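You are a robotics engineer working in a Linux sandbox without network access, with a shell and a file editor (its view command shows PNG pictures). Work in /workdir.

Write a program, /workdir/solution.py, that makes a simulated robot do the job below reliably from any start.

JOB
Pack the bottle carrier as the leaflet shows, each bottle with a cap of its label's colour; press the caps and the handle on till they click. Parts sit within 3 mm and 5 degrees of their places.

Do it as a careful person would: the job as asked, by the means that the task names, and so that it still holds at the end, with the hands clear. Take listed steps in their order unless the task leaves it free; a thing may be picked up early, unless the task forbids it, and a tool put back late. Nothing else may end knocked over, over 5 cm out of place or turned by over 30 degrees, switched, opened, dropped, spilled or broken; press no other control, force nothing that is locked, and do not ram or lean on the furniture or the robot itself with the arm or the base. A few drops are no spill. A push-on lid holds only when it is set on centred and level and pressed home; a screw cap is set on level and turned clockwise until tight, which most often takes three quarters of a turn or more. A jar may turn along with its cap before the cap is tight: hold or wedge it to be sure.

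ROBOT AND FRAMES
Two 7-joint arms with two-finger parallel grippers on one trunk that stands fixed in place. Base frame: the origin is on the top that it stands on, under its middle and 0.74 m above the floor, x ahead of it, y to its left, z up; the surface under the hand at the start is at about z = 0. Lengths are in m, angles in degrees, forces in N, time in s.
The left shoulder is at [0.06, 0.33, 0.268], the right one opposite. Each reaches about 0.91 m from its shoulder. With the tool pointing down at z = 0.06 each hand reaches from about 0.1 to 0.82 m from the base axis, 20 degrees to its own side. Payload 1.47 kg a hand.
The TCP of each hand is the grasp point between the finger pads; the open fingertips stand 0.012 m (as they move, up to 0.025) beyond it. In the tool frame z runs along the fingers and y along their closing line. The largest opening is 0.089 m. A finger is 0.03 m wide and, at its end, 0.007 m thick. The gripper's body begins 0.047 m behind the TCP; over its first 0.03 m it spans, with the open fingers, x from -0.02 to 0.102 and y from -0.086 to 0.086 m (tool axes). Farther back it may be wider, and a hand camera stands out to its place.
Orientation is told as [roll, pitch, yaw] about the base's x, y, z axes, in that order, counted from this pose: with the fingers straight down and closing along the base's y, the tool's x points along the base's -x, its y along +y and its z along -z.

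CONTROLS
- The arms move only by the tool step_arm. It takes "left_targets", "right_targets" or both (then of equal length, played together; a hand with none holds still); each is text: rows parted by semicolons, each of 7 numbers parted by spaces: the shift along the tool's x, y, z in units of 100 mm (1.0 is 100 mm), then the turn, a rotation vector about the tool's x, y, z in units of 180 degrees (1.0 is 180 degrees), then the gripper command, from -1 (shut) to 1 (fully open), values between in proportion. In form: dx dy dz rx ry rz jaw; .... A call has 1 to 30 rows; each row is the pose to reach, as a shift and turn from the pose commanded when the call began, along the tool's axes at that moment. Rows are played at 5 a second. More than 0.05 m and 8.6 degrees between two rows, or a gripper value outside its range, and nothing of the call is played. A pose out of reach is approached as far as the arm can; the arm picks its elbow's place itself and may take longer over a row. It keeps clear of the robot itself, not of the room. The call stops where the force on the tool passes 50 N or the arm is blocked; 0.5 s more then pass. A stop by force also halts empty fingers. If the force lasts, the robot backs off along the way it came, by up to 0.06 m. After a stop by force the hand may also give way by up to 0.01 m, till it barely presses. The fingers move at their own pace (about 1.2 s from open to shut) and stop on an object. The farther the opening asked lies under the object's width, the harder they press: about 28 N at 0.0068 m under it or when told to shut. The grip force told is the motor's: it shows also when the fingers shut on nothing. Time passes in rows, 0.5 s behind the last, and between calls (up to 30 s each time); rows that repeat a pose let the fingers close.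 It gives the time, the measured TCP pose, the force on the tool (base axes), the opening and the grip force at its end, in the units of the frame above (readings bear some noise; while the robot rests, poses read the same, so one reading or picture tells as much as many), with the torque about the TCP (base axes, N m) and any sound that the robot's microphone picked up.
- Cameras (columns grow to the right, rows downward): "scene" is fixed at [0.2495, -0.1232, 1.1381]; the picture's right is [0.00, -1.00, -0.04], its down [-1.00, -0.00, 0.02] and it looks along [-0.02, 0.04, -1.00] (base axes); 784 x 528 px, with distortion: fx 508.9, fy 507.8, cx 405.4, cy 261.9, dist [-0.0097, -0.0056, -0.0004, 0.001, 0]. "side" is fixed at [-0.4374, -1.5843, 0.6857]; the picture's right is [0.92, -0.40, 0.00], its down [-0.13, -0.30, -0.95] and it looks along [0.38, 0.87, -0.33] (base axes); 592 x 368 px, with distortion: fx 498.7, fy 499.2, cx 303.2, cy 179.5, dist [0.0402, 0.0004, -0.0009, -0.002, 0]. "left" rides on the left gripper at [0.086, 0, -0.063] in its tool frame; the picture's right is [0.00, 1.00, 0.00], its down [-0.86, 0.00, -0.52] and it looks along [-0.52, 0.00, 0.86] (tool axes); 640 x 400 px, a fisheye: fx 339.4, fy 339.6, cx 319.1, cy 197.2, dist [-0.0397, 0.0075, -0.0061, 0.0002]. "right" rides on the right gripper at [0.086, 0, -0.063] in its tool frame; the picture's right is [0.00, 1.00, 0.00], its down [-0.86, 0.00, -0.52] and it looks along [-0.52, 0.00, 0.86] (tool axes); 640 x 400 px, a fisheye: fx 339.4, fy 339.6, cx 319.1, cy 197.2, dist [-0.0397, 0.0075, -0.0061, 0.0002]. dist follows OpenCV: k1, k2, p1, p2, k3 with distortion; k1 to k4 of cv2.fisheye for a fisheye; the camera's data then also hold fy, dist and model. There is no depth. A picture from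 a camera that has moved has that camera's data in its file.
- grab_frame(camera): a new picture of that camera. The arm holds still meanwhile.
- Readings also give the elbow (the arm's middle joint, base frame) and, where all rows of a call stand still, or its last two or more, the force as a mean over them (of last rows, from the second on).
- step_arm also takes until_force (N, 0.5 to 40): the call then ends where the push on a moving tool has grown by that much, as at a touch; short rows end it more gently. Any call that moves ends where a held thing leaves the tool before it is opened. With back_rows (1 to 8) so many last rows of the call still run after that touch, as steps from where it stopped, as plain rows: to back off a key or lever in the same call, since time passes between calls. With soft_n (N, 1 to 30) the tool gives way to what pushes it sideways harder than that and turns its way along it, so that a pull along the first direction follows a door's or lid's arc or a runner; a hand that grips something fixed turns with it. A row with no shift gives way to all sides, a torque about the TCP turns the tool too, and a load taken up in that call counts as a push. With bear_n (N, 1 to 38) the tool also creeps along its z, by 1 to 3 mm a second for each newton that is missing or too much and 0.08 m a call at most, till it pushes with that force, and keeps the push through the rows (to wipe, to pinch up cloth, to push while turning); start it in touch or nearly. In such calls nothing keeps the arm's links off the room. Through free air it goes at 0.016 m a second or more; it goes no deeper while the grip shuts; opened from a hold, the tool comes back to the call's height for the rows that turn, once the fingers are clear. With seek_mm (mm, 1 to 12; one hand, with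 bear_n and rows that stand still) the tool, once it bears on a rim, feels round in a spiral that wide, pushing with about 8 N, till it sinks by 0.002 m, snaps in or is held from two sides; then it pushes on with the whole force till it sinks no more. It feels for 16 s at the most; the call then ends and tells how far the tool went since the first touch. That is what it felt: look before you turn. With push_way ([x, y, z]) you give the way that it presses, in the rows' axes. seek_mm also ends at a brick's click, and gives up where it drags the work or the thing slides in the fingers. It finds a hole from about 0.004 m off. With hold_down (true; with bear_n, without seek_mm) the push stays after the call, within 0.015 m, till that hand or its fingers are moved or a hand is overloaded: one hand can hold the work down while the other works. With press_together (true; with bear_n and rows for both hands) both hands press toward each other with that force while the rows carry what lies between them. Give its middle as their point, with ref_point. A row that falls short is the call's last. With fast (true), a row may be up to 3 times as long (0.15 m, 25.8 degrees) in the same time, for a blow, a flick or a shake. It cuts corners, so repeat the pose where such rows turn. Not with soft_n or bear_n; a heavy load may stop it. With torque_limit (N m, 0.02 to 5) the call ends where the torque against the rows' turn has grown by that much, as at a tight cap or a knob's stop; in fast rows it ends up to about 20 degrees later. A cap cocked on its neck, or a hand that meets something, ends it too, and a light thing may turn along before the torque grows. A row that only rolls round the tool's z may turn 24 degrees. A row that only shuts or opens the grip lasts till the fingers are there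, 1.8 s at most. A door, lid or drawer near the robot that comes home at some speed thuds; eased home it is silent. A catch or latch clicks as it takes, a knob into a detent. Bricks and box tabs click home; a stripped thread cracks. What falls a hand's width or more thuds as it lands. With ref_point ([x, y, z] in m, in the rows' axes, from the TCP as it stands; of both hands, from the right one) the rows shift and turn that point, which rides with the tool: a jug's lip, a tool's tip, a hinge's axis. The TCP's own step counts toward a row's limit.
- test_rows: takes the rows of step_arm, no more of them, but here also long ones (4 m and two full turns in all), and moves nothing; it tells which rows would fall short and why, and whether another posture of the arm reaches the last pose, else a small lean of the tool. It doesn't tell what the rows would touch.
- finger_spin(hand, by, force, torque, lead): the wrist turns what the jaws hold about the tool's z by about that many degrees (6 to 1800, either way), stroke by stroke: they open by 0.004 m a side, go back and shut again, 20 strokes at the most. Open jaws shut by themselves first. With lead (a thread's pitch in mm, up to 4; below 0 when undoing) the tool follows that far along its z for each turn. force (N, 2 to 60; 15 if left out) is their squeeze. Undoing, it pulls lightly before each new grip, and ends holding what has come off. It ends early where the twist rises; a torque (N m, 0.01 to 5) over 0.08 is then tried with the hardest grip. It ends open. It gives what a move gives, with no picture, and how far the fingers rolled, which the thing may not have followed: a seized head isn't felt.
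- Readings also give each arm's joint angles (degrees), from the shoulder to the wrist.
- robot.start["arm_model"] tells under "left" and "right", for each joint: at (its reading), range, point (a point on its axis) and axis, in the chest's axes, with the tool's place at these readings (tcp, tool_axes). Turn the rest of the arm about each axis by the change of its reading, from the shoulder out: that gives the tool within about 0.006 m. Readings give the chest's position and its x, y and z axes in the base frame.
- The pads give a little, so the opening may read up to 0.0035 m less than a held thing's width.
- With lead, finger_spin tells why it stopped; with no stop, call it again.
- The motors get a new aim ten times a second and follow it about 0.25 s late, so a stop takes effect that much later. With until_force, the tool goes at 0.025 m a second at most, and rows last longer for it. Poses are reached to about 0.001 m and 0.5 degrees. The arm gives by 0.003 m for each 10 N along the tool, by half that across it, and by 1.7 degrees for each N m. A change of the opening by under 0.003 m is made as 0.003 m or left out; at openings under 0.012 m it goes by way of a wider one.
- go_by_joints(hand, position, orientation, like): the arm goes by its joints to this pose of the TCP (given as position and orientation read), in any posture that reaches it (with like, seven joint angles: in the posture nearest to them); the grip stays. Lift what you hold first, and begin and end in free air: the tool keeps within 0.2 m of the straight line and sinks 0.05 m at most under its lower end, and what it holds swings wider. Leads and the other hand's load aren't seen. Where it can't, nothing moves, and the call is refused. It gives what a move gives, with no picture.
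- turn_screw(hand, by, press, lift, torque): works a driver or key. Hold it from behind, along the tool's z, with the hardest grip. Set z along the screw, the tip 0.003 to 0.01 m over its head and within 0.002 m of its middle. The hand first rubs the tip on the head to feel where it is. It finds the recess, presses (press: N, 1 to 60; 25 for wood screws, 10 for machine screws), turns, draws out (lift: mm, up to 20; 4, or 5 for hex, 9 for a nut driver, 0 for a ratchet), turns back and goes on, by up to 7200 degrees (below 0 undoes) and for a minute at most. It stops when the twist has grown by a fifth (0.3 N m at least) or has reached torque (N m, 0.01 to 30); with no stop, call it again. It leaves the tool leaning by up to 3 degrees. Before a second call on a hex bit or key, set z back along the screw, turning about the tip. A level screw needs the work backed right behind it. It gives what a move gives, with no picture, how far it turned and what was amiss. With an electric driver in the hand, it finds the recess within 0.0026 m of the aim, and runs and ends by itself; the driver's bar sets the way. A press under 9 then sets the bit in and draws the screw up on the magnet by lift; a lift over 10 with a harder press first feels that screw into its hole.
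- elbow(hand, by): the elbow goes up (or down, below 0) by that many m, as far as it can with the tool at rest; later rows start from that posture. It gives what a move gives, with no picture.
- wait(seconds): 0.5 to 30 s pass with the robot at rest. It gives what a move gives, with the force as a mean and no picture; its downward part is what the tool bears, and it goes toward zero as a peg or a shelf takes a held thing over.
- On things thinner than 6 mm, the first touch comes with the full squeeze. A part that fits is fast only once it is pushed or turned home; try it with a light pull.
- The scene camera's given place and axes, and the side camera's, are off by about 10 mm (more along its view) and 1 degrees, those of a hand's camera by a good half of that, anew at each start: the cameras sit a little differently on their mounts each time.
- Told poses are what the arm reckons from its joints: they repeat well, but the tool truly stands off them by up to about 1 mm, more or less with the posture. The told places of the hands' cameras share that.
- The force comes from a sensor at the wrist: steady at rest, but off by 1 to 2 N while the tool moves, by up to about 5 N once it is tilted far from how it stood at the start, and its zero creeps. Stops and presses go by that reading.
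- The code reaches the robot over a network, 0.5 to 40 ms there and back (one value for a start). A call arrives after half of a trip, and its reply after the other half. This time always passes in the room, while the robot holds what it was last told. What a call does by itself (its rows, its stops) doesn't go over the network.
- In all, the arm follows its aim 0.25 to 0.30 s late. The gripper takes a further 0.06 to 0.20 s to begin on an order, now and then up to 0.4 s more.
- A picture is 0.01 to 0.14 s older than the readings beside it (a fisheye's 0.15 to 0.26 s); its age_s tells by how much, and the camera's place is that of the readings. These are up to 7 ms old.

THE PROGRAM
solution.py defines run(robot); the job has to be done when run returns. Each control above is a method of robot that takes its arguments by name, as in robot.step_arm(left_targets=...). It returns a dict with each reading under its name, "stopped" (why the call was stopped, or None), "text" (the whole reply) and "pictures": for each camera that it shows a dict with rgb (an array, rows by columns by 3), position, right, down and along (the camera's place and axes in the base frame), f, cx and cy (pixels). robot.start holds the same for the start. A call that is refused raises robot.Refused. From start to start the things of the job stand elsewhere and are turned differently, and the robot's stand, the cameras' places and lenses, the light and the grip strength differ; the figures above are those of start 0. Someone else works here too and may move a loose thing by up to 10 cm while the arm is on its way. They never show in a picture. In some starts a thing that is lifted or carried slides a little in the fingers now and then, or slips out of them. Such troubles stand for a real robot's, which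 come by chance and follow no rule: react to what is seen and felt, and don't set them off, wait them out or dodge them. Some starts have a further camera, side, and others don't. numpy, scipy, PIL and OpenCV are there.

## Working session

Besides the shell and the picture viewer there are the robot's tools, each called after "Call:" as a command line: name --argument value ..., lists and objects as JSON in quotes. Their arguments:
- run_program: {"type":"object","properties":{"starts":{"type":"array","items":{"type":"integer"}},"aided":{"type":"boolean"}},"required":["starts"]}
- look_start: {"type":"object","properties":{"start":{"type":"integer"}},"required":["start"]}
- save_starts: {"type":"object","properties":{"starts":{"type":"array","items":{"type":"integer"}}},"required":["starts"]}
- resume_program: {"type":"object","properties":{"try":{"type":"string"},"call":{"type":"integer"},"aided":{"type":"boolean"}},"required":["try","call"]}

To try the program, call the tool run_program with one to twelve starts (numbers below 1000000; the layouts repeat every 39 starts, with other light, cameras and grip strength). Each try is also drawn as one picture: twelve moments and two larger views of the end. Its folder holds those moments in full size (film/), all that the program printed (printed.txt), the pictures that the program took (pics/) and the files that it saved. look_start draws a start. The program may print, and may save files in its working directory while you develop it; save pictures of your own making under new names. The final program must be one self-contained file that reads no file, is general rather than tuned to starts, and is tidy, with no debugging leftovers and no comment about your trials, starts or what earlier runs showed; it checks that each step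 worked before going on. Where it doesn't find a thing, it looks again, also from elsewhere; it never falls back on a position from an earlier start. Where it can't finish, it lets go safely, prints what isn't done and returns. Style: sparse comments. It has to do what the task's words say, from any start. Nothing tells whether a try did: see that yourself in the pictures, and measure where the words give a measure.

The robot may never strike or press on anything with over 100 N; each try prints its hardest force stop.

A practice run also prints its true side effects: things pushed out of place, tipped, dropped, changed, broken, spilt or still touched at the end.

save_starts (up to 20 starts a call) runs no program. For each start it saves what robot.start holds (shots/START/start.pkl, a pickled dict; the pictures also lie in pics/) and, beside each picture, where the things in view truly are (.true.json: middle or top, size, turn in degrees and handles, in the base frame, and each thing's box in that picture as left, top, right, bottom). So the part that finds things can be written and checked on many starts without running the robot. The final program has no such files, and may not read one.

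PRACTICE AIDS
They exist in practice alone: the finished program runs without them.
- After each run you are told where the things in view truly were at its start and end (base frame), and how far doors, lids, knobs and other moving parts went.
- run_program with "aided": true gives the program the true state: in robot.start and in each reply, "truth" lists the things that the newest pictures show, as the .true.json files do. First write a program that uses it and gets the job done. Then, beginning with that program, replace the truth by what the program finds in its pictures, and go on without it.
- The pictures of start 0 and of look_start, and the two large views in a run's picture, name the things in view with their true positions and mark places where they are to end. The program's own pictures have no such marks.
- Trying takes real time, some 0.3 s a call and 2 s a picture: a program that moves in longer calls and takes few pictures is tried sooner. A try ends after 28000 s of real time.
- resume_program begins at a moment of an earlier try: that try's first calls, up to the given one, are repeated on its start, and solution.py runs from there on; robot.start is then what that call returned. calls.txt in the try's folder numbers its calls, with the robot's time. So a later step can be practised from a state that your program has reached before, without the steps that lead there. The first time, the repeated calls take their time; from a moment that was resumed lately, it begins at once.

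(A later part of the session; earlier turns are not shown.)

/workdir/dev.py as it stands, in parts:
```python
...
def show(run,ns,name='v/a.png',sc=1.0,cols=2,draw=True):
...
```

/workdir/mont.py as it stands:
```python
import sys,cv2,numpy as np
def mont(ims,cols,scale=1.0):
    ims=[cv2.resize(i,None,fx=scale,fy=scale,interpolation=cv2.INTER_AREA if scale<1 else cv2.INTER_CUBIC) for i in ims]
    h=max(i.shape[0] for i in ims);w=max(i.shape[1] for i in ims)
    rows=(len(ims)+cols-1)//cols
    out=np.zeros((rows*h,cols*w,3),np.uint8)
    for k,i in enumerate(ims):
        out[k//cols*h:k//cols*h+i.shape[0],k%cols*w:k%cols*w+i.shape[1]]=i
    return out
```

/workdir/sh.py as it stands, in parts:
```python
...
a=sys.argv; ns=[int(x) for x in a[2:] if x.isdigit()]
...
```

```bash
cd /workdir; cat mock.out | cut -c1-150; grep -E "=====|!!|prepare|calibrate|height|end cpu|see " runs/032_start22/log.txt | cut -c1-200
```

```text
 0 ok rows 2571 wall 0.038 apart 0.17 35s r30 r0 r0 r0 r0 l0 l-20 l0 l0 r0 r-10 r-20 r-30 r0 r-30 r0
 1 ok rows 2647 wall 0.033 apart 0.22 32s r30 r0 r0 r10 r30 r0 r0 r0 l0 r-20 r-30 r0 r0 r0 r0 r-0
 2 ok rows 2458 wall 0.031 apart 0.20 34s r10 r-20 r0 r-10 r-10 r0 r0 r0 r0 r-10 r-20 r0 r0 r0 r-10 r-10
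 3 ok rows 2403 wall 0.049 apart 0.27 28s r30 l0 l0 l0 l0 l0 l0 l0 l-10 l0 l-20 l0 l0 l0 l0 l0
 4 ok rows 2674 wall 0.055 apart 0.23 35s l30 r0 r0 r0 l0 r0 l0 l0 l-20 r0 r-20 r0 r0 r0 r-20 r-0
 5 ok rows 2492 wall 0.065 apart 0.25 34s l30 l0 l0 l0 l0 l0 l0 l0 l-10 l0 l0 l0 r0 r-10 r-20 l-0
 6 ok rows 2455 wall 0.046 apart 0.21 33s r30 r0 r0 l0 l-10 l10 l-10 l0 l-10 l0 r0 r0 r-10 r0 r0 l0
 7 ok rows 2461 wall 0.052 apart 0.24 34s r30 r0 r0 l-10 l-10 l0 l0 l0 l-10 l0 l0 l-10 l-10 r0 r0 l-0
 8 ok rows 2384 wall 0.054 apart 0.20 24s r30 r0 r0 r0 l0 l-10 l-10 l0 l0 l0 l0 r0 r-30 r0 r-20 l0
 9 ok rows 2511 wall 0.040 apart 0.22 24s r30 l10 l0 l0 l-10 l0 l0 l0 l0 l0 r-10 r-10 r-30 r0 r0 r0
10 ok rows 2661 wall 0.001 apart 0.18 26s l30 l20 l20 r0 r10 r0 r10 r0 r10 r0 l20 l10 r20 r10 r10 r-0
11 ok rows 2594 wall 0.040 apart 0.27 25s l30 l0 l0 l0 l-10 l0 l0 l0 l-10 l0 r-20 r0 r-20 r0 r0 l-0
12 ok rows 2634 wall 0.088 apart 0.19 24s l30 l-10 l-20 l0 l0 l-10 l-20 l0 l0 l-10 l-20 l-10 l-10 l-10 l0 l-0
13 ok rows 2395 wall 0.131 apart 0.26 26s r30 r0 r0 r0 r0 r0 l0 l0 l-20 l0 l0 r-20 r-20 r-10 r-30 r20
14 ok rows 2538 wall 0.071 apart 0.23 23s r30 r0 r0 r0 l0 l0 l0 r0 r0 r0 r-30 r0 r-20 r-10 r-30 l-10
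15 ok rows 2449 wall 0.075 apart 0.25 24s r30 r0 r0 r0 r-10 r0 r0 r0 r0 r0 r-10 r-30 r-10 r0 r0 r-0
16 FAIL handle: no hand can take the handle rows 2351 wall 0.069 apart 0.24 24s l30 l0 l0 l0 l0 l0 l0 l0 l-10 l0 l-10 l0 l-20 l0 l0
17 ok rows 2302 wall 0.018 apart 0.19 23s r30 r0 r0 r0 r-20 r0 r-20 r0 r10 r0 r10 r0 r0 r0 r0 r0
18 ok rows 2422 wall 0.050 apart 0.26 29s r30 r0 r0 l0 l0 l0 l0 l0 l0 l0 r-20 r0 r-20 r0 r0 r-0
19 ok rows 2431 wall 0.040 apart 0.25 33s r30 r0 r0 r0 l0 l0 l0 l0 l-20 l0 l0 r0 r10 r0 r-20 l-0
20 ok rows 2612 wall 0.049 apart 0.21 26s r30 r0 r-20 r0 r0 r0 r0 r-10 r-10 r0 r20 r0 r-10 r-10 r-30 r0
21 ok rows 2541 wall 0.077 apart 0.27 32s r30 r0 r0 r0 r0 r0 r0 l0 l-10 l0 r-10 r0 r0 r-10 r-20 l30
22 ok rows 2495 wall 0.043 apart 0.20 28s r30 r0 r-20 r0 r0 r0 r0 r-10 r0 r0 r-30 r0 r-10 r0 r-20 r0
23 ok rows 2646 wall 0.047 apart 0.27 29s r30 r0 l0 l0 l0 l0 l0 l0 l0 l0 r0 r0 l-10 r0 l20 l-10
24 ok rows 2445 wall 0.061 apart 0.20 30s r30 r0 r0 l0 l-20 l0 l0 l0 l0 l0 r-10 r0 r-30 r0 r0 l0
25 ok rows 2563 wall 0.052 apart 0.24 31s r30 r0 l0 l0 l0 l0 l0 l0 l-20 r-20 r-10 r0 r0 r-10 r-30 l-0
26 ok rows 2592 wall 0.049 apart 0.19 26s r30 r-10 r-20 r0 r-10 r-10 r-20 r0 r0 r0 r-10 r-10 r-10 r-10 r-10 r-0
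27 ok rows 2645 wall 0.076 apart 0.28 28s l30 r0 r0 r0 l0 r0 l-10 l0 l0 r0 r-30 r0 r-10 r0 r0 r0
28 ok rows 2453 wall 0.090 apart 0.24 30s r30 r0 l0 l0 l0 l0 l-20 l0 l0 l0 l-30 l-10 l-20 r0 r-10 l0
29 ok rows 2494 wall 0.057 apart 0.26 29s r30 r0 r0 r0 l-10 l0 l0 l0 l0 l0 r0 r-20 r-30 r0 r-10 l0
30 ok rows 2390 wall 0.112 apart 0.24 30s r30 r0 r0 r0 l0 l0 l0 l0 l0 l0 r0 r-10 r-20 r0 r0 l0
31 ok rows 2476 wall 0.091 apart 0.26 33s l30 l0 l0 l0 l-10 l0 l-20 l0 l0 r0 r30 r-10 r-30 r0 r-10 l-0
32 ok rows 2409 wall 0.106 apart 0.27 33s r30 r0 r0 l0 l0 l0 l0 l0 l0 l-10 r-10 r0 r0 r0 r0 l-0
33 ok rows 2591 wall -0.024 apart 0.19 34s l10 l-10 l0 l-20 l-30 l-10 l-20 l0 l-10 l-20 l-30 l-10 l-20 l0 l-10 r30
34 ok rows 2543 wall 0.077 apart 0.25 31s r30 r0 r0 r0 l0 l0 l0 l0 l-10 r0 r-20 r0 r-20 r0 l-10 l-0
35 ok rows 2464 wall 0.058 apart 0.25 30s l30 l0 l0 l0 l0 l0 l-10 l0 l0 l0 l0 l0 l0 l0 l-10 r0
36 ok rows 2480 wall 0.048 apart 0.28 32s r30 r0 r0 r0 r0 r0 l0 l0 l-20 l0 r0 r-20 r0 r0 r-10 r10
37 ok rows 2568 wall 0.035 apart 0.22 39s r30 l0 l0 l0 l-20 l0 l0 l-10 l-20 l0 l0 l0 r-10 r0 l-20 l-0
38 ok rows 2444 wall 0.072 apart 0.24 32s l10 l0 l-10 l0 l0 l0 l0 l-10 l0 l0 l0 l0 l-10 l0 l0 l-0
[4 t2 p2] see left +lea(483,-279) +car(269,-185) +rac(318,-380) +gbot(346,122) +rbot(308,9) +rbot(373,28) +bcap(436,-309) +han(384,-151)
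[8 t8 p4] see right +gcap(175,-682) +gcap(139,-418) +rcap(188,-459) +rcap(265,-538) +bcap(199,-358)
[9 t8 p5] see None +gbot(120,-13) +bbot(51,90)
[35 t40 p7] see left ~gbot(110,-7)12 ~bbot(39,97)13
[39 t44 p8] see left +bbot(76,-185)
[47 t52 p10] calibrate left [  2.09   5.64 -13.68  -0.11   0.08  -0.18] [ 267.36 -184.65    0.      0.      0.     92.29]
[79 t91 p14] calibrate right [ 1.68  0.68  5.83 -0.1  -0.31 -0.16] [ 267.87 -184.68    0.      0.      0.     92.35]
[86 t102 p15] prepare None lea(483,-279) car(268,-185) rac(317,-381) gbot(343,124) rbot(307,10) rbot(373,31) bcap(435,-309) han(382,-151) gcap(175,-684) gcap(140,-420) rcap(190,-461) rcap(266,-540) bc
[90 t105 p16] go_over ===== long divider right lon(357,-387) direct [  0.31 -16.79   0.07 -80.89  30.  ]
[131 t165 p19]    height 2.4
[135 t171 p20] go_over ===== short divider right sho(317,-382) direct [  0.26 -16.74   0.07 -80.78  -0.  ]
[174 t230 p23]    height 2.5
[180 t238 p24] go_over ===== short divider right sho(276,-375) direct [  0.22 -19.26   0.07 -78.21 -20.  ]
[219 t299 p27]    height 2.5
[223 t303 p28] go_over ===== green bottle right gbot(344,121) direct [ 0.53 57.84  0.13  2.12  0.  ]
[249 t344 p32] go_over ===== green bottle right gbot(108,-9) direct [  0.32  81.5    0.13 -81.55  -0.  ]
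[274 t383 p36] go_over ===== red bottle right rbot(371,28) direct [ 0.47 49.02  0.13 -4.02  0.  ]
[299 t422 p40] go_over ===== red bottle right rbot(306,8) direct [ 0.42 53.94  0.13  6.14  0.  ]
[325 t463 p44] go_over ===== blue bottle right bbot(77,-187) direct [  0.15  83.46   0.13   6.56 -10.  ]
[358 t520 p48] go_over ===== blue bottle left bbot(38,95) direct [  0.23 -94.68   0.13 -70.22  10.  ]
[394 t576 p52] go_over ===== green cap right gcap(176,-683) direct [  0.37 -71.75   0.03  -3.26  -0.  ]
[398 t586 p53] !! green cap: the green cap is not where it was
[403 t591 p54] see right +gcap(103,-739) -gcap(176,-683)
[407 t596 p55] go_over ===== green cap right gcap(103,-738) direct [  0.41 -83.97   0.03  -6.07  -0.  ]
[438 t643 p58]    height 2.3
[444 t652 p59] go_over ===== green cap right gcap(140,-420) direct [  0.13 -48.08   0.04   3.08 -30.  ]
[474 t701 p62]    height 2.3
[479 t708 p63] go_over ===== red cap right rcap(266,-539) direct [  0.29 -45.45   0.03   0.44   0.  ]
[509 t754 p66]    height 2.2
[515 t763 p67] go_over ===== red cap right rcap(189,-461) direct [  0.19 -45.27   0.03   0.26 -10.  ]
[544 t809 p70]    height 2.4
[548 t814 p71] go_over ===== blue cap right bcap(435,-309) direct [ 0.38  3.22  0.03 56.78  0.  ]
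[577 t860 p74]    height 2.0
[581 t866 p75] go_over ===== blue cap right bcap(201,-360) direct [  0.15 -12.21   0.03  -2.84 -20.  ]
[608 t905 p79] go_over ===== handle right han(382,-151) direct [  0.4   37.13   0.03  56.55 -10.  ]
[646 t957 p82]    height 0.0
[650 t963 p82] !! The carrier is packed.
[650 t963 p82] end cpu 68
```

View /workdir/runs/032_start22/film.png

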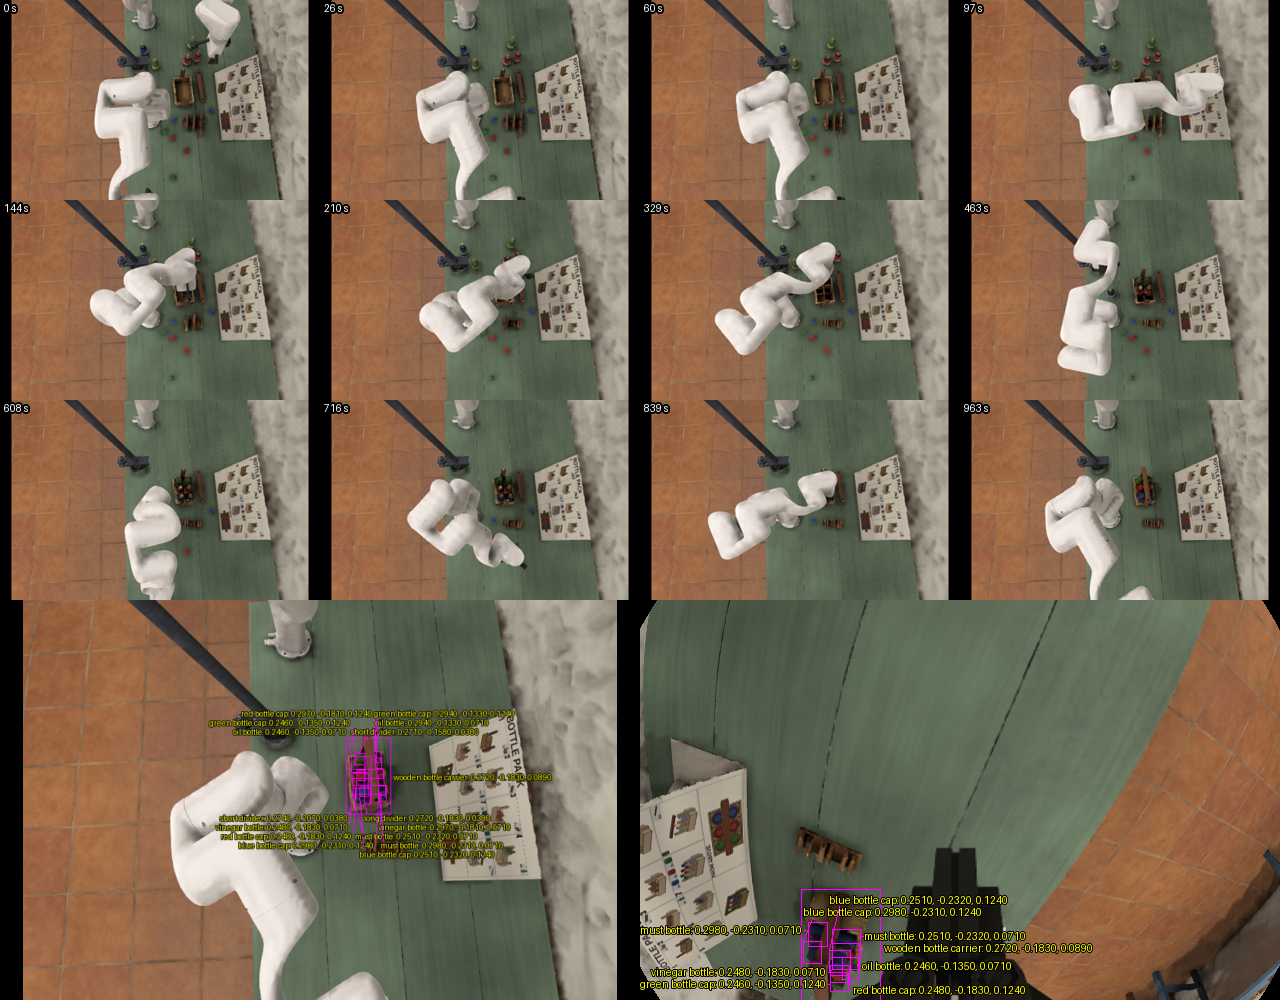

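Call:
run_program --starts '[20,24,25,26]'

```text
start 20: the program ran to its end; ended at 1510 s after 1081 calls; force stops 0; side effects: none; picture: runs/033_start20/film.png
truly, at the start (base frame, m): wooden bottle carrier middle [0.201, -0.178, 0.089], turned -172.0 degrees; long divider middle [0.346, -0.479, 0.038], turned -113.0 degrees; short divider middle [0.273, -0.447, 0.038], turned -113.0 degrees; short divider middle [0.31, -0.463, 0.038], turned -113.0 degrees; oil bottle middle [0.358, -0.264, 0.063], turned 118.0 degrees; oil bottle middle [0.37, -0.09, 0.063], turned -84.0 degrees; vinegar bottle middle [0.3, -0.065, 0.063], turned -129.0 degrees; vinegar bottle middle [0.425, 0.027, 0.063], turned 135.0 degrees; must bottle middle [0.363, -0.186, 0.063], turned -178.0 degrees; must bottle middle [0.165, 0.117, 0.063], turned -143.0 degrees; green bottle cap middle [0.182, -0.344, 0.014], turned -56.0 degrees; green bottle cap middle [0.353, -0.579, 0.014], turned -118.0 degrees; red bottle cap middle [0.259, -0.364, 0.014], turned 115.0 degrees; red bottle cap middle [0.336, -0.628, 0.014], turned 96.0 degrees; blue bottle cap middle [0.145, -0.411, 0.014], turned 142.0 degrees; blue bottle cap middle [0.195, -0.479, 0.014], turned 75.0 degrees
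truly, at the end (base frame, m): wooden bottle carrier middle [0.202, -0.176, 0.089], turned -172.0 degrees; long divider middle [0.202, -0.176, 0.038], turned -172.0 degrees; short divider middle [0.178, -0.18, 0.038], turned 98.0 degrees; short divider middle [0.226, -0.173, 0.038], turned 98.0 degrees; oil bottle middle [0.245, -0.144, 0.071], turned 82.0 degrees; oil bottle middle [0.253, -0.194, 0.071], turned -76.0 degrees; vinegar bottle middle [0.205, -0.2, 0.071], turned -120.0 degrees; vinegar bottle middle [0.198, -0.151, 0.071], turned 113.0 degrees; must bottle middle [0.149, -0.16, 0.071], turned -170.0 degrees; must bottle middle [0.156, -0.208, 0.071], turned -164.0 degrees; green bottle cap middle [0.253, -0.195, 0.124], turned -124.0 degrees; green bottle cap middle [0.244, -0.143, 0.124], turned -18.0 degrees; red bottle cap middle [0.205, -0.2, 0.124], turned -176.0 degrees; red bottle cap middle [0.198, -0.151, 0.124], turned -166.0 degrees; blue bottle cap middle [0.156, -0.208, 0.124], turned 180.0 degrees; blue bottle cap middle [0.149, -0.16, 0.124], turned 157.0 degrees
handle: the handle did not go in
handle: the handle did not go in
handle: the handle did not go in
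handle: the handle did not go in
handle: the handle did not go in
handle: the handle did not go in
handle: the handle did not go in
handle: it is not in its seat
handle: the fingers did not close on the handle
Stopped: the handle could not be packed
Not done: handle

start 24: the program ran to its end; ended at 1015 s after 679 calls; force stops 0; side effects: none; picture: runs/033_start24/film.png
truly, at the start (base frame, m): wooden bottle carrier middle [0.304, 0.076, 0.089], turned 171.0 degrees; long divider middle [0.426, -0.206, 0.038], turned -92.0 degrees; short divider middle [0.346, -0.204, 0.038], turned -92.0 degrees; short divider middle [0.386, -0.205, 0.038], turned -92.0 degrees; oil bottle middle [0.266, 0.291, 0.063], turned 101.0 degrees; oil bottle middle [0.18, 0.29, 0.063], turned -171.0 degrees; vinegar bottle middle [0.395, 0.464, 0.063], turned -79.0 degrees; vinegar bottle middle [0.244, -0.089, 0.063], turned -77.0 degrees; must bottle middle [0.494, 0.327, 0.063], turned 4.0 degrees; must bottle middle [0.158, 0.068, 0.063], turned -134.0 degrees; green bottle cap middle [0.186, -0.179, 0.014], turned -95.0 degrees; green bottle cap middle [0.302, -0.132, 0.014], turned 137.0 degrees; red bottle cap middle [0.39, -0.045, 0.014], turned -158.0 degrees; red bottle cap middle [0.136, -0.25, 0.014], turned -62.0 degrees; blue bottle cap middle [0.246, -0.161, 0.014], turned -173.0 degrees; blue bottle cap middle [0.478, -0.271, 0.014], turned -77.0 degrees
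truly, at the end (base frame, m): wooden bottle carrier middle [0.306, 0.079, 0.089], turned 171.0 degrees; long divider middle [0.306, 0.079, 0.038], turned 171.0 degrees; short divider middle [0.282, 0.083, 0.038], turned -99.0 degrees; short divider middle [0.331, 0.075, 0.038], turned -99.0 degrees; oil bottle middle [0.255, 0.063, 0.071], turned 80.0 degrees; oil bottle middle [0.262, 0.112, 0.071], turned -150.0 degrees; vinegar bottle middle [0.312, 0.104, 0.071], turned 167.0 degrees; vinegar bottle middle [0.302, 0.054, 0.071], turned -42.0 degrees; must bottle middle [0.352, 0.048, 0.071], turned 24.0 degrees; must bottle middle [0.358, 0.096, 0.071], turned -22.0 degrees; green bottle cap middle [0.262, 0.112, 0.124], turned -90.0 degrees; green bottle cap middle [0.255, 0.063, 0.124], turned 137.0 degrees; red bottle cap middle [0.302, 0.054, 0.124], turned 177.0 degrees; red bottle cap middle [0.312, 0.104, 0.124], turned -26.0 degrees; blue bottle cap middle [0.358, 0.096, 0.124], turned 148.0 degrees; blue bottle cap middle [0.352, 0.048, 0.124], turned -47.0 degrees
red cap: the red cap is not where it was
red cap: the red cap is not where it was
red cap: the red cap is not where it was
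red cap: the red cap is not where it was
The carrier is packed.

start 25: the program ran to its end; ended at 181 s after 132 calls; force stops 0; side effects: none; picture: runs/033_start25/film.png
truly, at the start (base frame, m): wooden bottle carrier middle [0.287, 0.025, 0.089], turned 179.0 degrees; long divider middle [0.373, -0.127, 0.038], turned -92.0 degrees; short divider middle [0.293, -0.125, 0.038], turned -92.0 degrees; short divider middle [0.333, -0.126, 0.038], turned -92.0 degrees; oil bottle middle [0.26, 0.259, 0.063], turned -51.0 degrees; oil bottle middle [0.27, 0.503, 0.063], turned 38.0 degrees; vinegar bottle middle [0.261, 0.184, 0.063], turned -129.0 degrees; vinegar bottle middle [0.132, 0.132, 0.063], turned -58.0 degrees; must bottle middle [0.059, 0.223, 0.063], turned 85.0 degrees; must bottle middle [0.374, 0.407, 0.063], turned 9.0 degrees; green bottle cap middle [0.068, -0.143, 0.014], turned -14.0 degrees; green bottle cap middle [0.106, -0.191, 0.014], turned 121.0 degrees; red bottle cap middle [0.457, -0.171, 0.014], turned 155.0 degrees; red bottle cap middle [0.304, -0.233, 0.014], turned 46.0 degrees; blue bottle cap middle [0.168, -0.339, 0.014], turned -80.0 degrees; blue bottle cap middle [0.203, -0.204, 0.014], turned -42.0 degrees
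truly, at the end (base frame, m): wooden bottle carrier middle [0.287, 0.025, 0.089], turned 179.0 degrees; long divider middle [0.351, -0.142, 0.045], turned -88.0 degrees; short divider middle [0.289, -0.125, 0.038], turned -92.0 degrees; short divider middle [0.328, -0.126, 0.038], turned -92.0 degrees; oil bottle middle [0.26, 0.259, 0.063], turned -51.0 degrees; oil bottle middle [0.27, 0.503, 0.063], turned 38.0 degrees; vinegar bottle middle [0.261, 0.184, 0.063], turned -129.0 degrees; vinegar bottle middle [0.132, 0.132, 0.063], turned -58.0 degrees; must bottle middle [0.059, 0.223, 0.063], turned 85.0 degrees; must bottle middle [0.374, 0.407, 0.063], turned 9.0 degrees; green bottle cap middle [0.068, -0.143, 0.014], turned -14.0 degrees; green bottle cap middle [0.106, -0.191, 0.014], turned 121.0 degrees; red bottle cap middle [0.457, -0.171, 0.014], turned 155.0 degrees; red bottle cap middle [0.304, -0.233, 0.014], turned 46.0 degrees; blue bottle cap middle [0.168, -0.339, 0.014], turned -80.0 degrees; blue bottle cap middle [0.203, -0.204, 0.014], turned -42.0 degrees
long divider: the right arm stopped: stopped in row 5 (right hand): the held thing left the tool; the commanded pose is now the me
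long divider: it fell
long divider: the fingers did not close on the long divider
long divider: no hand can take the long divider
long divider: no hand can take the long divider
long divider: no hand can take the long divider
long divider: no hand can take the long divider
long divider: no hand can take the long divider
long divider: no hand can take the long divider
long divider: no hand can take the long divider
Stopped: the long divider could not be packed
Not done: long divider, short divider, short divider, green bottle, green bottle, red bottle, red bottle, blue bottle, blue bottle

start 26: the program ran to its end; ended at 1441 s after 1073 calls; force stops 0; side effects: none; picture: runs/033_start26/film.png
truly, at the start (base frame, m): wooden bottle carrier middle [0.244, -0.293, 0.089], turned 94.0 degrees; long divider middle [0.426, -0.634, 0.038], turned -119.0 degrees; short divider middle [0.356, -0.596, 0.038], turned -119.0 degrees; short divider middle [0.391, -0.615, 0.038], turned -119.0 degrees; oil bottle middle [0.141, -0.217, 0.063], turned 86.0 degrees; oil bottle middle [0.26, -0.076, 0.063], turned 39.0 degrees; vinegar bottle middle [0.195, 0.007, 0.063], turned 26.0 degrees; vinegar bottle middle [0.059, -0.206, 0.063], turned -169.0 degrees; must bottle middle [0.423, -0.218, 0.063], turned -11.0 degrees; must bottle middle [0.06, -0.097, 0.063], turned 72.0 degrees; green bottle cap middle [0.236, -0.629, 0.014], turned 125.0 degrees; green bottle cap middle [0.258, -0.44, 0.014], turned 98.0 degrees; red bottle cap middle [0.391, -0.447, 0.014], turned 144.0 degrees; red bottle cap middle [0.19, -0.478, 0.014], turned -25.0 degrees; blue bottle cap middle [0.084, -0.546, 0.014], turned -82.0 degrees; blue bottle cap middle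 [0.157, -0.526, 0.014], turned 177.0 degrees
truly, at the end (base frame, m): wooden bottle carrier middle [0.246, -0.293, 0.089], turned 94.0 degrees; long divider middle [0.246, -0.293, 0.038], turned -86.0 degrees; short divider middle [0.244, -0.269, 0.038], turned 4.0 degrees; short divider middle [0.248, -0.318, 0.038], turned 4.0 degrees; oil bottle middle [0.268, -0.243, 0.071], turned 0.0 degrees; oil bottle middle [0.218, -0.246, 0.071], turned 58.0 degrees; vinegar bottle middle [0.221, -0.296, 0.071], turned -29.0 degrees; vinegar bottle middle [0.27, -0.291, 0.071], turned 134.0 degrees; must bottle middle [0.225, -0.343, 0.071], turned -82.0 degrees; must bottle middle [0.273, -0.341, 0.071], turned 31.0 degrees; green bottle cap middle [0.218, -0.246, 0.124], turned -140.0 degrees; green bottle cap middle [0.268, -0.243, 0.124], turned 118.0 degrees; red bottle cap middle [0.221, -0.296, 0.124], turned 164.0 degrees; red bottle cap middle [0.27, -0.291, 0.124], turned 24.0 degrees; blue bottle cap middle [0.273, -0.341, 0.124], turned 56.0 degrees; blue bottle cap middle [0.225, -0.343, 0.124], turned -163.0 degrees
blue cap: the blue cap did not go in
handle: the handle did not go in
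handle: the handle did not go in
handle: the handle did not go in
handle: the handle did not go in
handle: the handle did not go in
handle: the handle did not go in
handle: the handle did not go in
handle: the handle did not go in
handle: the handle did not go in
Stopped: the handle could not be packed
Not done: handle
```

```bash
cd /workdir && for s in 20 26; do awk '/===== handle/{f=1} f' runs/033_start$s/log.txt | head -42 | cut -c1-190; echo; done
```

```text
[562 t890 p76] go_over ===== handle right han(385,154) direct [  0.59  53.39   0.03 -77.75   0.  ]
[566 t899 p77] measure handle [ 2.86  0.11  0.27 -0.   -0.01 -0.05]
[569 t903 p77] grip 0 0.0242 27.6
[574 t910 p78] check_load 0.28 [-28.01  -0.    25.13   0.     0.01  -0.  ] 0.0242
[578 t913 p79] check_load 0.08 [-28.01  -0.    25.13   0.     0.01  -0.  ] 0.0242
[578 t913 p79] measure carrier [ 0.15  0.65  0.02 -0.01  0.01  0.43]
[578 t913 p79] go_to_seat [  0.23  43.25   0.22 -35.26  -0.01]
[580 t916 p79]    push 0.0 at [ 0.6   0.35 10.51] rot [-0.11 -0.1  -0.22] F [-0.34 -0.25  1.3 ] M [ 0.03 -0.03  0.  ]
[583 t920 p79]    push 1.0 at [ 1.23 -0.15 10.51] rot [-0.11 -0.1  -0.22] F [-0.01 -0.1   1.  ] M [ 0.02 -0.01 -0.  ]
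[586 t923 p79]    push 0.0 at [ 0.49  0.97 10.41] rot [-0.11 -0.1  -0.22] F [0.  0.  1.3] M [ 0.01 -0.    0.01]
[589 t926 p79]    push -1.0 at [-0.96  0.07 10.41] rot [-0.11 -0.1  -0.22] F [-0.28  0.14  1.  ] M [-0.06 -0.03  0.  ]
[592 t929 p79]    push -0.0 at [ 0.33 -0.96  9.76] rot [-0.11 -0.4  -0.32] F [-0.58 -0.52  0.8 ] M [ 0.06 -0.07 -0.02]
[593 t930 p79] !! handle: the handle did not go in
[593 t930 p79] pack handle
[594 t930 p79] grip 0 0.0242 27.9
[599 t934 p80] check_load 0.3 [-28.01  -0.    25.13   0.     0.01  -0.  ] 0.0242
[603 t938 p81] check_load 0.11 [-28.01  -0.    25.13   0.     0.01  -0.  ] 0.0242
[603 t938 p81] measure carrier [ 0.15  0.88  0.34 -0.01  0.    0.34]
[603 t938 p81] go_to_seat [  0.23  43.31   0.22 -35.33  -0.01]
[605 t940 p81]    push 0.0 at [-0.26 -0.11 10.19] rot [ 0.09  0.1  -0.22] F [-0.72 -0.1   1.1 ] M [-0.   -0.07 -0.01]
[608 t944 p81]    push 1.0 at [ 1.1  -0.1   9.94] rot [ 0.09 -0.   -0.22] F [-0.81  0.02  1.2 ] M [-0.02 -0.1  -0.02]
[611 t947 p81]    push 0.0 at [0.55 1.1  9.54] rot [ 0.09 -0.2  -0.22] F [-0.33 -0.15  0.6 ] M [-0.   -0.03 -0.01]
[614 t950 p81]    push -1.0 at [-0.65  0.34  8.89] rot [ 0.09 -0.5  -0.32] F [-0.11 -0.08  1.1 ] M [ 0.   -0.04  0.  ]
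[617 t953 p81]    push -0.0 at [-0.05 -0.95  9.74] rot [ 0.19 -0.   -0.32] F [-0.13 -0.18  0.8 ] M [ 0.02  0.01 -0.  ]
[620 t956 p81]    push 2.0 at [ 2.23 -0.01  9.19] rot [ 0.19 -0.3  -0.42] F [ 0.2  -0.03  0.6 ] M [-0.01  0.04 -0.  ]
[623 t960 p81]    push 1.4 at [1.55 0.6  9.93] rot [-0.11  0.2   0.08] F [-0.41  0.67  0.9 ] M [-0.13 -0.02  0.  ]
[626 t963 p81]    push 0.0 at [0.29 1.39 9.48] rot [-0.11  0.1   0.08] F [-0.2   0.03  0.8 ] M [ 0.02 -0.   -0.  ]
[629 t966 p81]    push -1.4 at [-1.11  1.2   9.34] rot [-0.11 -0.    0.08] F [-0.82 -0.08  1.2 ] M [-0.   -0.09 -0.02]
[632 t969 p81]    push -2.0 at [-2.35  0.27  9.34] rot [-0.11 -0.    0.08] F [-0.37 -0.45  1.1 ] M [ 0.04 -0.03  0.  ]
[635 t972 p81]    push -1.4 at [-1.66 -1.25  9.04] rot [-0.11 -0.    0.08] F [-0.31 -0.06  1.1 ] M [ 0.01 -0.01  0.01]
[638 t976 p81]    push -0.0 at [-0.66 -2.    8.94] rot [-0.11 -0.    0.08] F [-0.79  0.12  1.4 ] M [-0.   -0.08  0.02]
[641 t979 p81]    push 1.4 at [ 0.63 -1.48  8.84] rot [-0.11 -0.    0.08] F [-0.71  0.    1.1 ] M [-0.02 -0.1   0.01]
[642 t980 p81] !! handle: the handle did not go in
[642 t980 p81] pack handle
[643 t981 p81] grip 0 0.0242 27.6
[648 t984 p82] check_load 0.28 [-28.01  -0.    25.13   0.     0.01  -0.  ] 0.0242
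[652 t988 p83] check_load 0.12 [-28.01  -0.    25.13   0.     0.01  -0.  ] 0.0242
[652 t988 p83] measure carrier [-0.12  0.6   0.06 -0.01  0.01  0.32]
[652 t988 p83] go_to_seat [  0.23  43.3    0.22 -35.32  -0.01]
[654 t991 p83]    push 0.0 at [-0.08 -0.22  8.62] rot [ 0.19 -0.4   0.11] F [-0.21 -0.07  0.3 ] M [ 0.02  0.01 -0.01]
[657 t994 p83]    push 1.0 at [ 1.33 -0.33  8.96] rot [-0.21  0.1   0.11] F [-0.65 -0.31  1.4 ] M [ 0.04 -0.08  0.  ]
[660 t998 p83]    push 0.0 at [0.24 0.83 9.31] rot [-0.21  0.2   0.11] F [-0.38  0.16  0.6 ] M [-0.01 -0.04  0.  ]

[595 t921 p78] go_over ===== handle right han(439,-20) direct [  0.51  37.36   0.03 -34.87   0.  ]
[599 t930 p79] measure handle [ 0.16 -0.2   0.22 -0.   -0.01 -0.01]
[602 t934 p79] grip 0 0.0239 27.4
[607 t940 p80] check_load 0.68 [-31.29   0.06  25.42  -0.     0.7   -0.11] 0.0239
[611 t944 p81] check_load 0.77 [-31.22   0.04  25.49  -0.     1.01  -0.12] 0.0239
[611 t944 p81] measure carrier [-0.33 -1.04  0.47  0.01  0.01 -0.35]
[611 t944 p81] go_to_seat [ 0.2  20.17  0.22 74.39 -0.7 ]
[613 t947 p81]    push 0.0 at [-0.56  0.5  11.14] rot [ 0.21  0.09 -0.1 ] F [-0.31 -0.18  0.9 ] M [ 0.06 -0.1   0.01]
[616 t950 p81]    push 1.0 at [-0.   -0.69 11.09] rot [ 0.11 -0.01 -0.1 ] F [0.02 0.3  0.9 ] M [-0.   -0.03  0.02]
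[619 t952 p81]    push 0.0 at [ 1.2   0.02 11.03] rot [ 0.11 -0.11 -0.1 ] F [-0.17  0.41  1.  ] M [-0.05 -0.08 -0.  ]
[622 t955 p81]    push -1.0 at [ 0.39  1.29 10.73] rot [ 0.11 -0.11 -0.1 ] F [0.02 0.3  1.2 ] M [ 0.02 -0.03  0.02]
[625 t958 p81]    push -0.0 at [-1.    0.19 10.73] rot [ 0.11 -0.11 -0.1 ] F [0.24 0.48 1.3 ] M [0.   0.01 0.02]
[626 t959 p81] !! handle: the handle did not go in
[626 t959 p81] pack handle
[627 t960 p81] grip 0 0.0239 28.4
[632 t964 p82] check_load 0.69 [-30.24   0.11  25.47  -0.     1.    -0.19] 0.0239
[636 t967 p83] check_load 0.77 [-30.17   0.08  25.58  -0.     1.3   -0.13] 0.0239
[636 t967 p83] measure carrier [-0.09 -0.79  0.79  0.01 -0.   -0.5 ]
[636 t967 p83] go_to_seat [ 0.2  19.95  0.22 74.79 -1.  ]
[638 t970 p83]    push 0.0 at [ 0.44  0.91 10.41] rot [ 0.11 -0.2  -0.19] F [0.62 0.25 0.4 ] M [-0.01  0.03  0.01]
[641 t973 p83]    push 1.0 at [ 0.24 -0.27 10.31] rot [ 0.11 -0.2  -0.19] F [0.31 0.18 1.  ] M [ 0.03 -0.02  0.02]
[644 t976 p83]    push 0.0 at [ 1.41  1.15 10.47] rot [ 0.01 -0.1  -0.29] F [-0.08  0.31  0.1 ] M [-0.02 -0.03  0.01]
[647 t979 p83]    push -1.0 at [ 0.82  1.99 10.21] rot [ 0.11 -0.2  -0.19] F [-0.07  0.41  1.4 ] M [-0.   -0.05  0.02]
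[650 t982 p83]    push -0.0 at [-0.84  1.31 10.31] rot [ 0.11 -0.2  -0.19] F [-0.18  0.31  1.4 ] M [ 0.04 -0.08  0.04]
[653 t986 p83]    push 2.0 at [-0.33 -1.23 10.31] rot [ 0.11 -0.2  -0.19] F [0.02 0.2  1.  ] M [ 0.03 -0.03  0.02]
[656 t988 p83]    push 1.4 at [ 1.2  -0.95  9.91] rot [ 0.11 -0.2  -0.19] F [0.32 0.28 1.1 ] M [ 0.03 -0.01  0.02]
[659 t992 p83]    push 0.0 at [ 1.08  0.71 10.17] rot [ 0.11 -0.1  -0.29] F [-0.38  0.23  0.7 ] M [-0.03 -0.09  0.01]
[662 t995 p83]    push -1.4 at [ 1.37  2.65 10.11] rot [ 0.11 -0.2  -0.19] F [-0.58  0.35  1.4 ] M [ 0.04 -0.1   0.03]
[665 t998 p83]    push -2.0 at [-0.6   3.15  9.81] rot [ 0.11 -0.2  -0.29] F [-0.39  0.13  1.1 ] M [ 0.02 -0.1  -0.  ]
[668 t1001 p83]    push -1.4 at [-1.95  2.56  9.81] rot [ 0.11 -0.2  -0.29] F [-0.1   0.01  1.1 ] M [ 0.02 -0.07  0.02]
[671 t1004 p83]    push -0.0 at [-2.32  1.53  9.71] rot [ 0.11 -0.2  -0.19] F [0.14 0.49 1.5 ] M [-0.03 -0.04  0.02]
[674 t1007 p83]    push 1.4 at [-2.38 -0.46  9.81] rot [ 0.01 -0.2  -0.29] F [-0.11 -0.09  0.9 ] M [ 0.04 -0.06  0.01]
[675 t1008 p83] !! handle: the handle did not go in
[675 t1008 p83] pack handle
[676 t1008 p83] grip 0 0.0239 27.8
[681 t1012 p84] check_load 0.7 [-29.12   0.06  25.66  -0.     1.81  -0.2 ] 0.0239
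[685 t1015 p85] check_load 0.78 [-29.08   0.03  25.67  -0.     1.99  -0.16] 0.0239
[685 t1015 p85] measure carrier [-0.48 -1.35  0.35  0.01  0.   -0.32]
[685 t1015 p85] go_to_seat [ 0.2  19.66  0.22 74.86 -1.81]
[687 t1018 p85]    push 0.0 at [-1.18  0.99 11.2 ] rot [-0.09 -0.19 -0.23] F [-0.16  0.51  0.4 ] M [-0.04 -0.07  0.02]
[690 t1021 p85]    push 1.0 at [-1.3  -0.56 10.9 ] rot [ 0.01 -0.19 -0.24] F [-0.21 -0.08  1.  ] M [ 0.06 -0.06  0.01]
[693 t1024 p85]    push 0.0 at [-0.21  0.56 10.7 ] rot [ 0.01 -0.19 -0.24] F [-0.38  0.23  1.3 ] M [ 0.   -0.08  0.02]
```

```bash
cd /workdir && awk '/===== long/{f=1} f' runs/033_start25/log.txt | head -40 | cut -c1-220; echo; awk '/===== red cap/{f=1} f' runs/033_start24/log.txt | head -50 | cut -c1-190
```

```text
[75 t94 p16] go_over ===== long divider right lon(372,-127) direct [ 0.39 36.78  0.07 51.03 30.  ]
[79 t105 p17] measure long divider [-1.08 -0.12  0.09  0.   -0.    0.16]
[82 t108 p17] grip 0 0.0048 25.9
[82 t108 p17] slot ('long', 0.04) False
[83 t110 p17] !! long divider: the right arm stopped: stopped in row 5 (right hand): the held thing left the tool; the commanded pose is now the measured one
[83 t110 p17] pack long divider
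[84 t110 p17] grip 0 0.0 22.4
[84 t110 p17] !! long divider: it fell
[88 t114 p18] slot ('long', 0.04) True
[88 t114 p18] see right +rac(332,-126) -rac(332,-126) ~bcap^(160,-325)23
[92 t120 p19] go_over ===== long divider right lon(372,-127) direct [ 0.39 36.95  0.07 52.44 30.  ]
[96 t131 p20] measure long divider [-1.51  0.22  0.03 -0.01 -0.    0.48]
[99 t134 p20] grip 0 0.0 22.5
[100 t136 p20] grip 0.02 0.0196 0.1
[100 t136 p20] !! long divider: the fingers did not close on the long divider
[100 t136 p20] pack long divider
[109 t149 p22] see None +rac(341,-143)
[112 t153 p22]    elbow left 0.3 [0.012, 0.33, 0.5619]
[122 t165 p23] slot ('long', 0.04) False
[122 t165 p23] see left +rac(329,-126) +lon^^(311,-138) -rac(341,-143) ~bcap(166,-342)18
[122 t165 p23] !! long divider: no hand can take the long divider
[122 t165 p23] pack long divider
[122 t165 p23] !! long divider: no hand can take the long divider
[122 t165 p23] pack long divider
[122 t165 p23] !! long divider: no hand can take the long divider
[122 t165 p23] pack long divider
[122 t165 p23] !! long divider: no hand can take the long divider
[122 t165 p23] pack long divider
[122 t165 p23] !! long divider: no hand can take the long divider
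[122 t165 p23] pack long divider
[122 t165 p23] !! long divider: no hand can take the long divider
[122 t165 p23] pack long divider
[122 t165 p23] !! long divider: no hand can take the long divider
[122 t165 p23] !! Stopped: the long divider could not be packed
[132 t181 p23] !! Not done: long divider, short divider, short divider, green bottle, green bottle, red bottle, red bottle, blue bottle, blue bottle, green cap, green cap, red cap, red cap, blue cap, blue cap, handle
[132 t181 p23] end cpu 29

[465 t690 p61] go_over ===== red cap right rcap(390,-45) direct [ 0.44 40.77  0.03 19.23  0.  ]
[469 t699 p62] !! red cap: the red cap is not where it was
[469 t699 p62] pack red cap
[474 t705 p63] go_over ===== red cap right rcap(390,-45) direct [ 0.44 40.79  0.03 19.22  0.  ]
[478 t714 p64] !! red cap: the red cap is not where it was
[478 t714 p64] pack red cap
[483 t720 p65] go_over ===== red cap right rcap(390,-45) direct [ 0.44 40.78  0.03 19.21  0.  ]
[487 t730 p66] !! red cap: the red cap is not where it was
[487 t730 p66] pack red cap
[492 t736 p67] go_over ===== red cap right rcap(390,-45) direct [ 0.44 40.79  0.03 19.21  0.  ]
[496 t745 p68] measure red cap [ 0.28 -0.65 -0.08  0.   -0.    0.  ]
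[499 t749 p68] grip 0 0.0232 27.8
[504 t753 p69] check_load 0.3 [ 0.49 -0.04 31.1   0.01 -0.2  -0.  ] 0.0232
[508 t758 p70] check_load 0.19 [ 0.49 -0.04 31.1   0.01 -0.2  -0.  ] 0.0232
[508 t758 p70] measure carrier [-0.15 -0.03 -0.05 -0.   -0.03 -0.  ]
[508 t758 p70] measure red bottle [-2.13 -0.58  0.19  0.   -0.01 -0.  ]
[508 t758 p70] go_to_seat [  0.45  57.88   0.19 -22.3    0.2 ]
[511 t763 p70]    push 0.0 at [ 0.34 -0.56  0.06] rot [-0.17  0.02 -0.08] F [-0.78  0.8   1.6 ] M [-0.05 -0.02  0.  ]
[512 t766 p70]    heard snap
[513 t766 p70] grip 0.032 0.0324 0.1
[514 t768 p70] pack red cap
[518 t774 p71] go_over ===== red cap right rcap(136,-250) direct [  0.12  47.4    0.04  12.62 -30.  ]
[522 t784 p72] !! red cap: the red cap is not where it was
[522 t784 p72] pack red cap
[527 t790 p73] see right +rcap(184,-176) -rcap(136,-250)
[531 t796 p74] go_over ===== red cap right rcap(184,-176) direct [  0.2   51.22   0.03  -6.19 -10.  ]
[535 t805 p75] measure red cap [-0.74  0.15 -0.34 -0.   -0.   -0.  ]
[538 t809 p75] grip 0 0.0232 28.0
[543 t815 p76] check_load 0.39 [ 4.43  0.04 33.35 -0.01  9.96  0.  ] 0.0232
[547 t819 p77] check_load 0.45 [ 4.99  0.09 33.02 -0.01  9.56  0.  ] 0.0232
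[547 t819 p77] measure carrier [-0.09  0.33 -0.47 -0.    0.01  0.08]
[547 t819 p77] measure red bottle [-0.41 -0.95 -0.16  0.   -0.    0.  ]
[547 t819 p77] go_to_seat [ 0.5  60.    0.19 20.54 -9.96]
[550 t824 p77]    push 0.0 at [-0.63 -0.61  1.85] rot [-0.22  0.15 -0.29] F [0.58 0.2  1.  ] M [0.02 0.01 0.01]
[552 t828 p77] grip 0.032 0.0324 0.0
[556 t832 p77] grip 0 0.0 20.7
[558 t839 p77]    heard snap
[559 t840 p77]    height 2.3
[559 t840 p77] pack blue cap
[566 t848 p78] go_over ===== blue cap right bcap(478,-271) direct [0.42 7.98 0.03 7.07 0.  ]
[570 t858 p79] measure blue cap [-0.65 -0.16 -0.2  -0.    0.   -0.  ]
[573 t861 p79] grip 0 0.024 27.9
[580 t868 p80] check_load 0.28 [ 1.54 -0.   30.89  0.    0.1   0.  ] 0.024
[584 t873 p81] check_load 0.29 [ 1.54 -0.   30.89  0.    0.1   0.  ] 0.024
[584 t873 p81] measure carrier [-0.11 -0.07 -0.16 -0.02  0.03 -0.07]
[584 t873 p81] measure blue bottle [-0.09 -0.63 -0.06  0.   -0.    0.  ]
[584 t873 p81] go_to_seat [  0.47  52.51   0.19 -17.1   -0.1 ]
[587 t878 p81]    push 0.0 at [ 0.14 -1.26  1.14] rot [-0.01 -0.23 -0.15] F [0.49 0.51 1.1 ] M [ 0.03 -0.01  0.01]
[589 t882 p81] grip 0.032 0.032 0.0
[593 t886 p81] grip 0 0.0 22.5
```

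```bash
cd /workdir && cat sh.py; python -c "
from dev import *
show('33.20',[76,77,78,79],'v/a.png',1.0)
show('33.26',[78,79,80,81],'v/b.png',1.0)"
```

```text
from dev import *
a=sys.argv; ns=[int(x) for x in a[2:] if x.isdigit()]
show(a[1],ns,sc=2 if len(ns)==1 else 1.5 if len(ns)<=2 else 1,cols=1 if len(ns)<=2 else 2,draw='raw' not in a)
```

View /workdir/v/a.png

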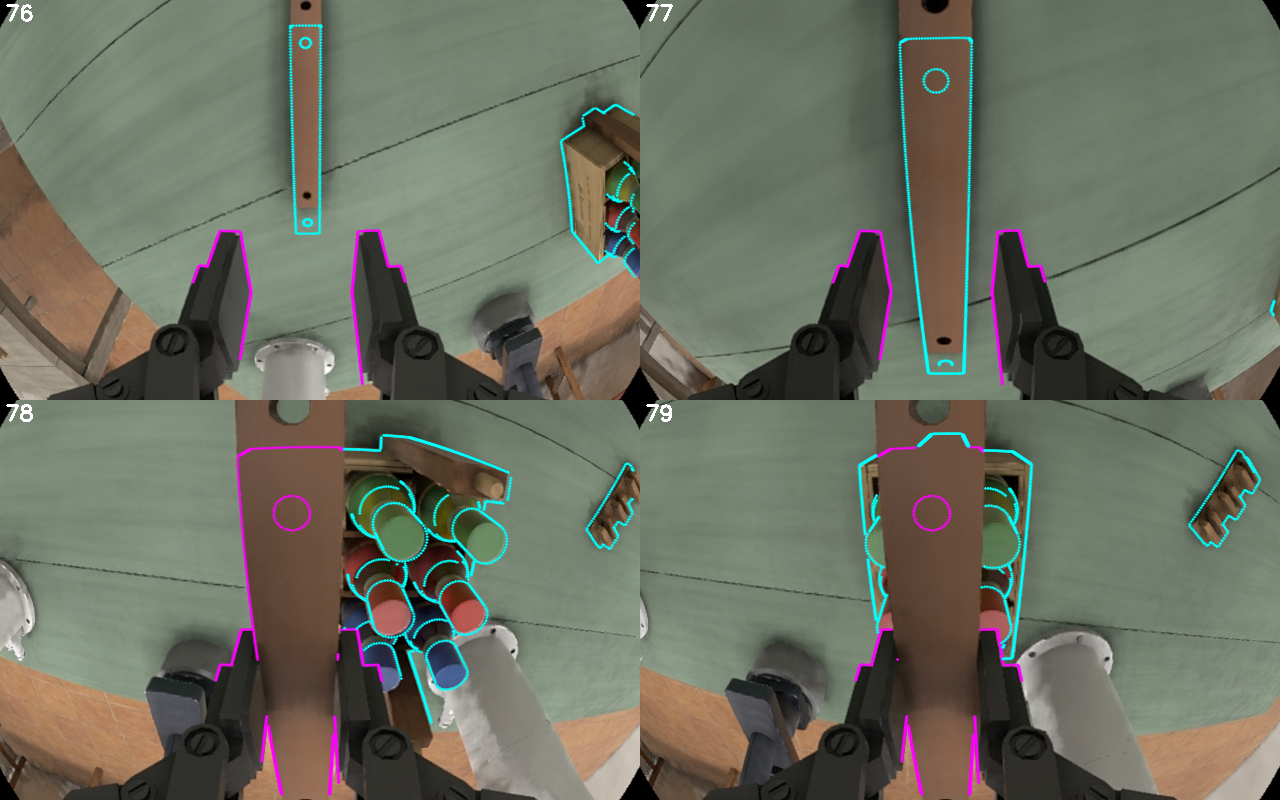

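View /workdir/v/b.png

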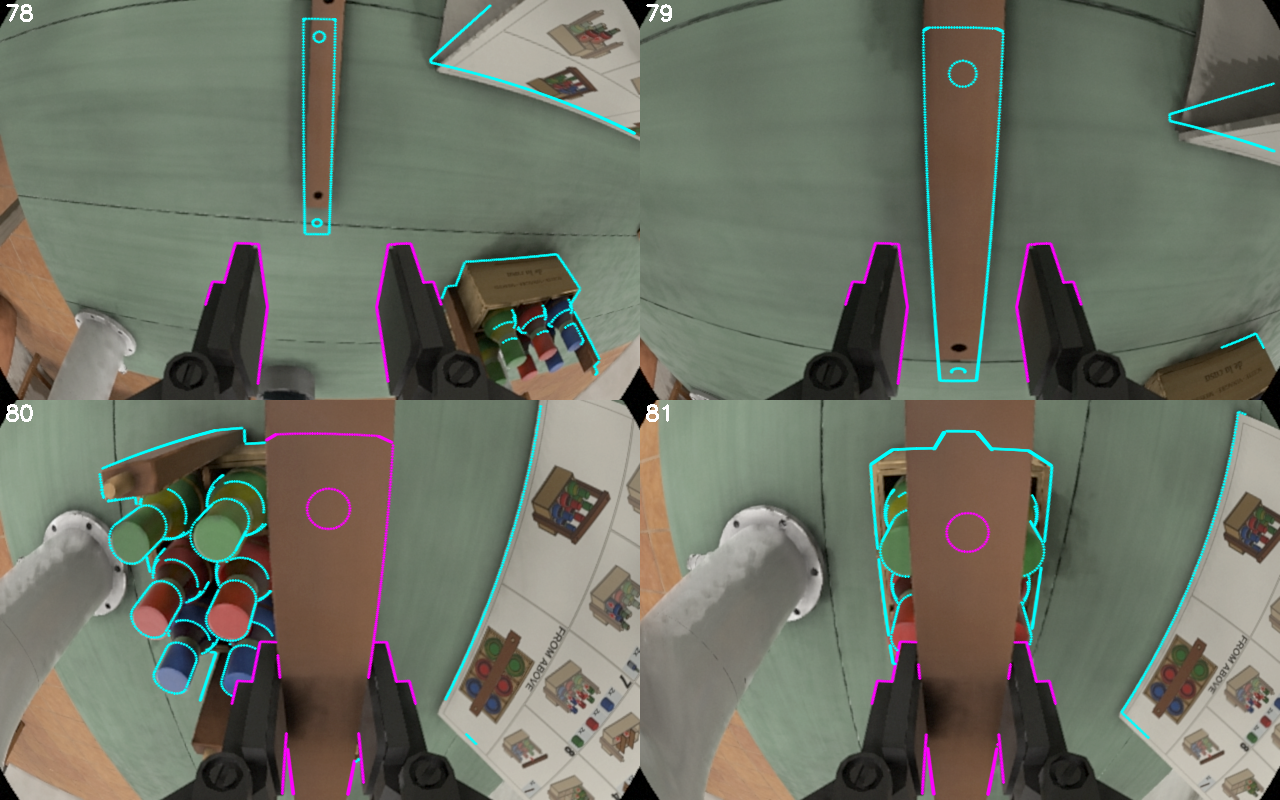

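```bash
cd /workdir && python -c "
from dev import *
show('33.25',[17,18,19,20,23],'v/a.png',1.0,draw=False)
show('33.24',[62,68,69,70],'v/b.png',1.0)"; ls runs/033_start25/ runs/033_start25/film
```

```text
runs/033_start25/:
calls.txt
film
film.png
log.txt
pics
printed.txt
s001.pkl
s002.pkl
s003.pkl
s004.pkl
s007.pkl
s008.pkl
s009.pkl
s010.pkl
s011.pkl
s012.pkl
s013.pkl
s014.pkl
s015.pkl
s016.pkl
s017.pkl
s018.pkl
s019.pkl
s020.pkl
s021.pkl
s023.pkl
solution.py
state100.pkl
state122.pkl
state71.pkl
state83.pkl

runs/033_start25/film:
00_0s.png
01_18s.png
02_27s.png
03_46s.png
04_58s.png
05_73s.png
06_85s.png
07_104s.png
08_116s.png
09_146s.png
10_157s.png
11_181s.png
```

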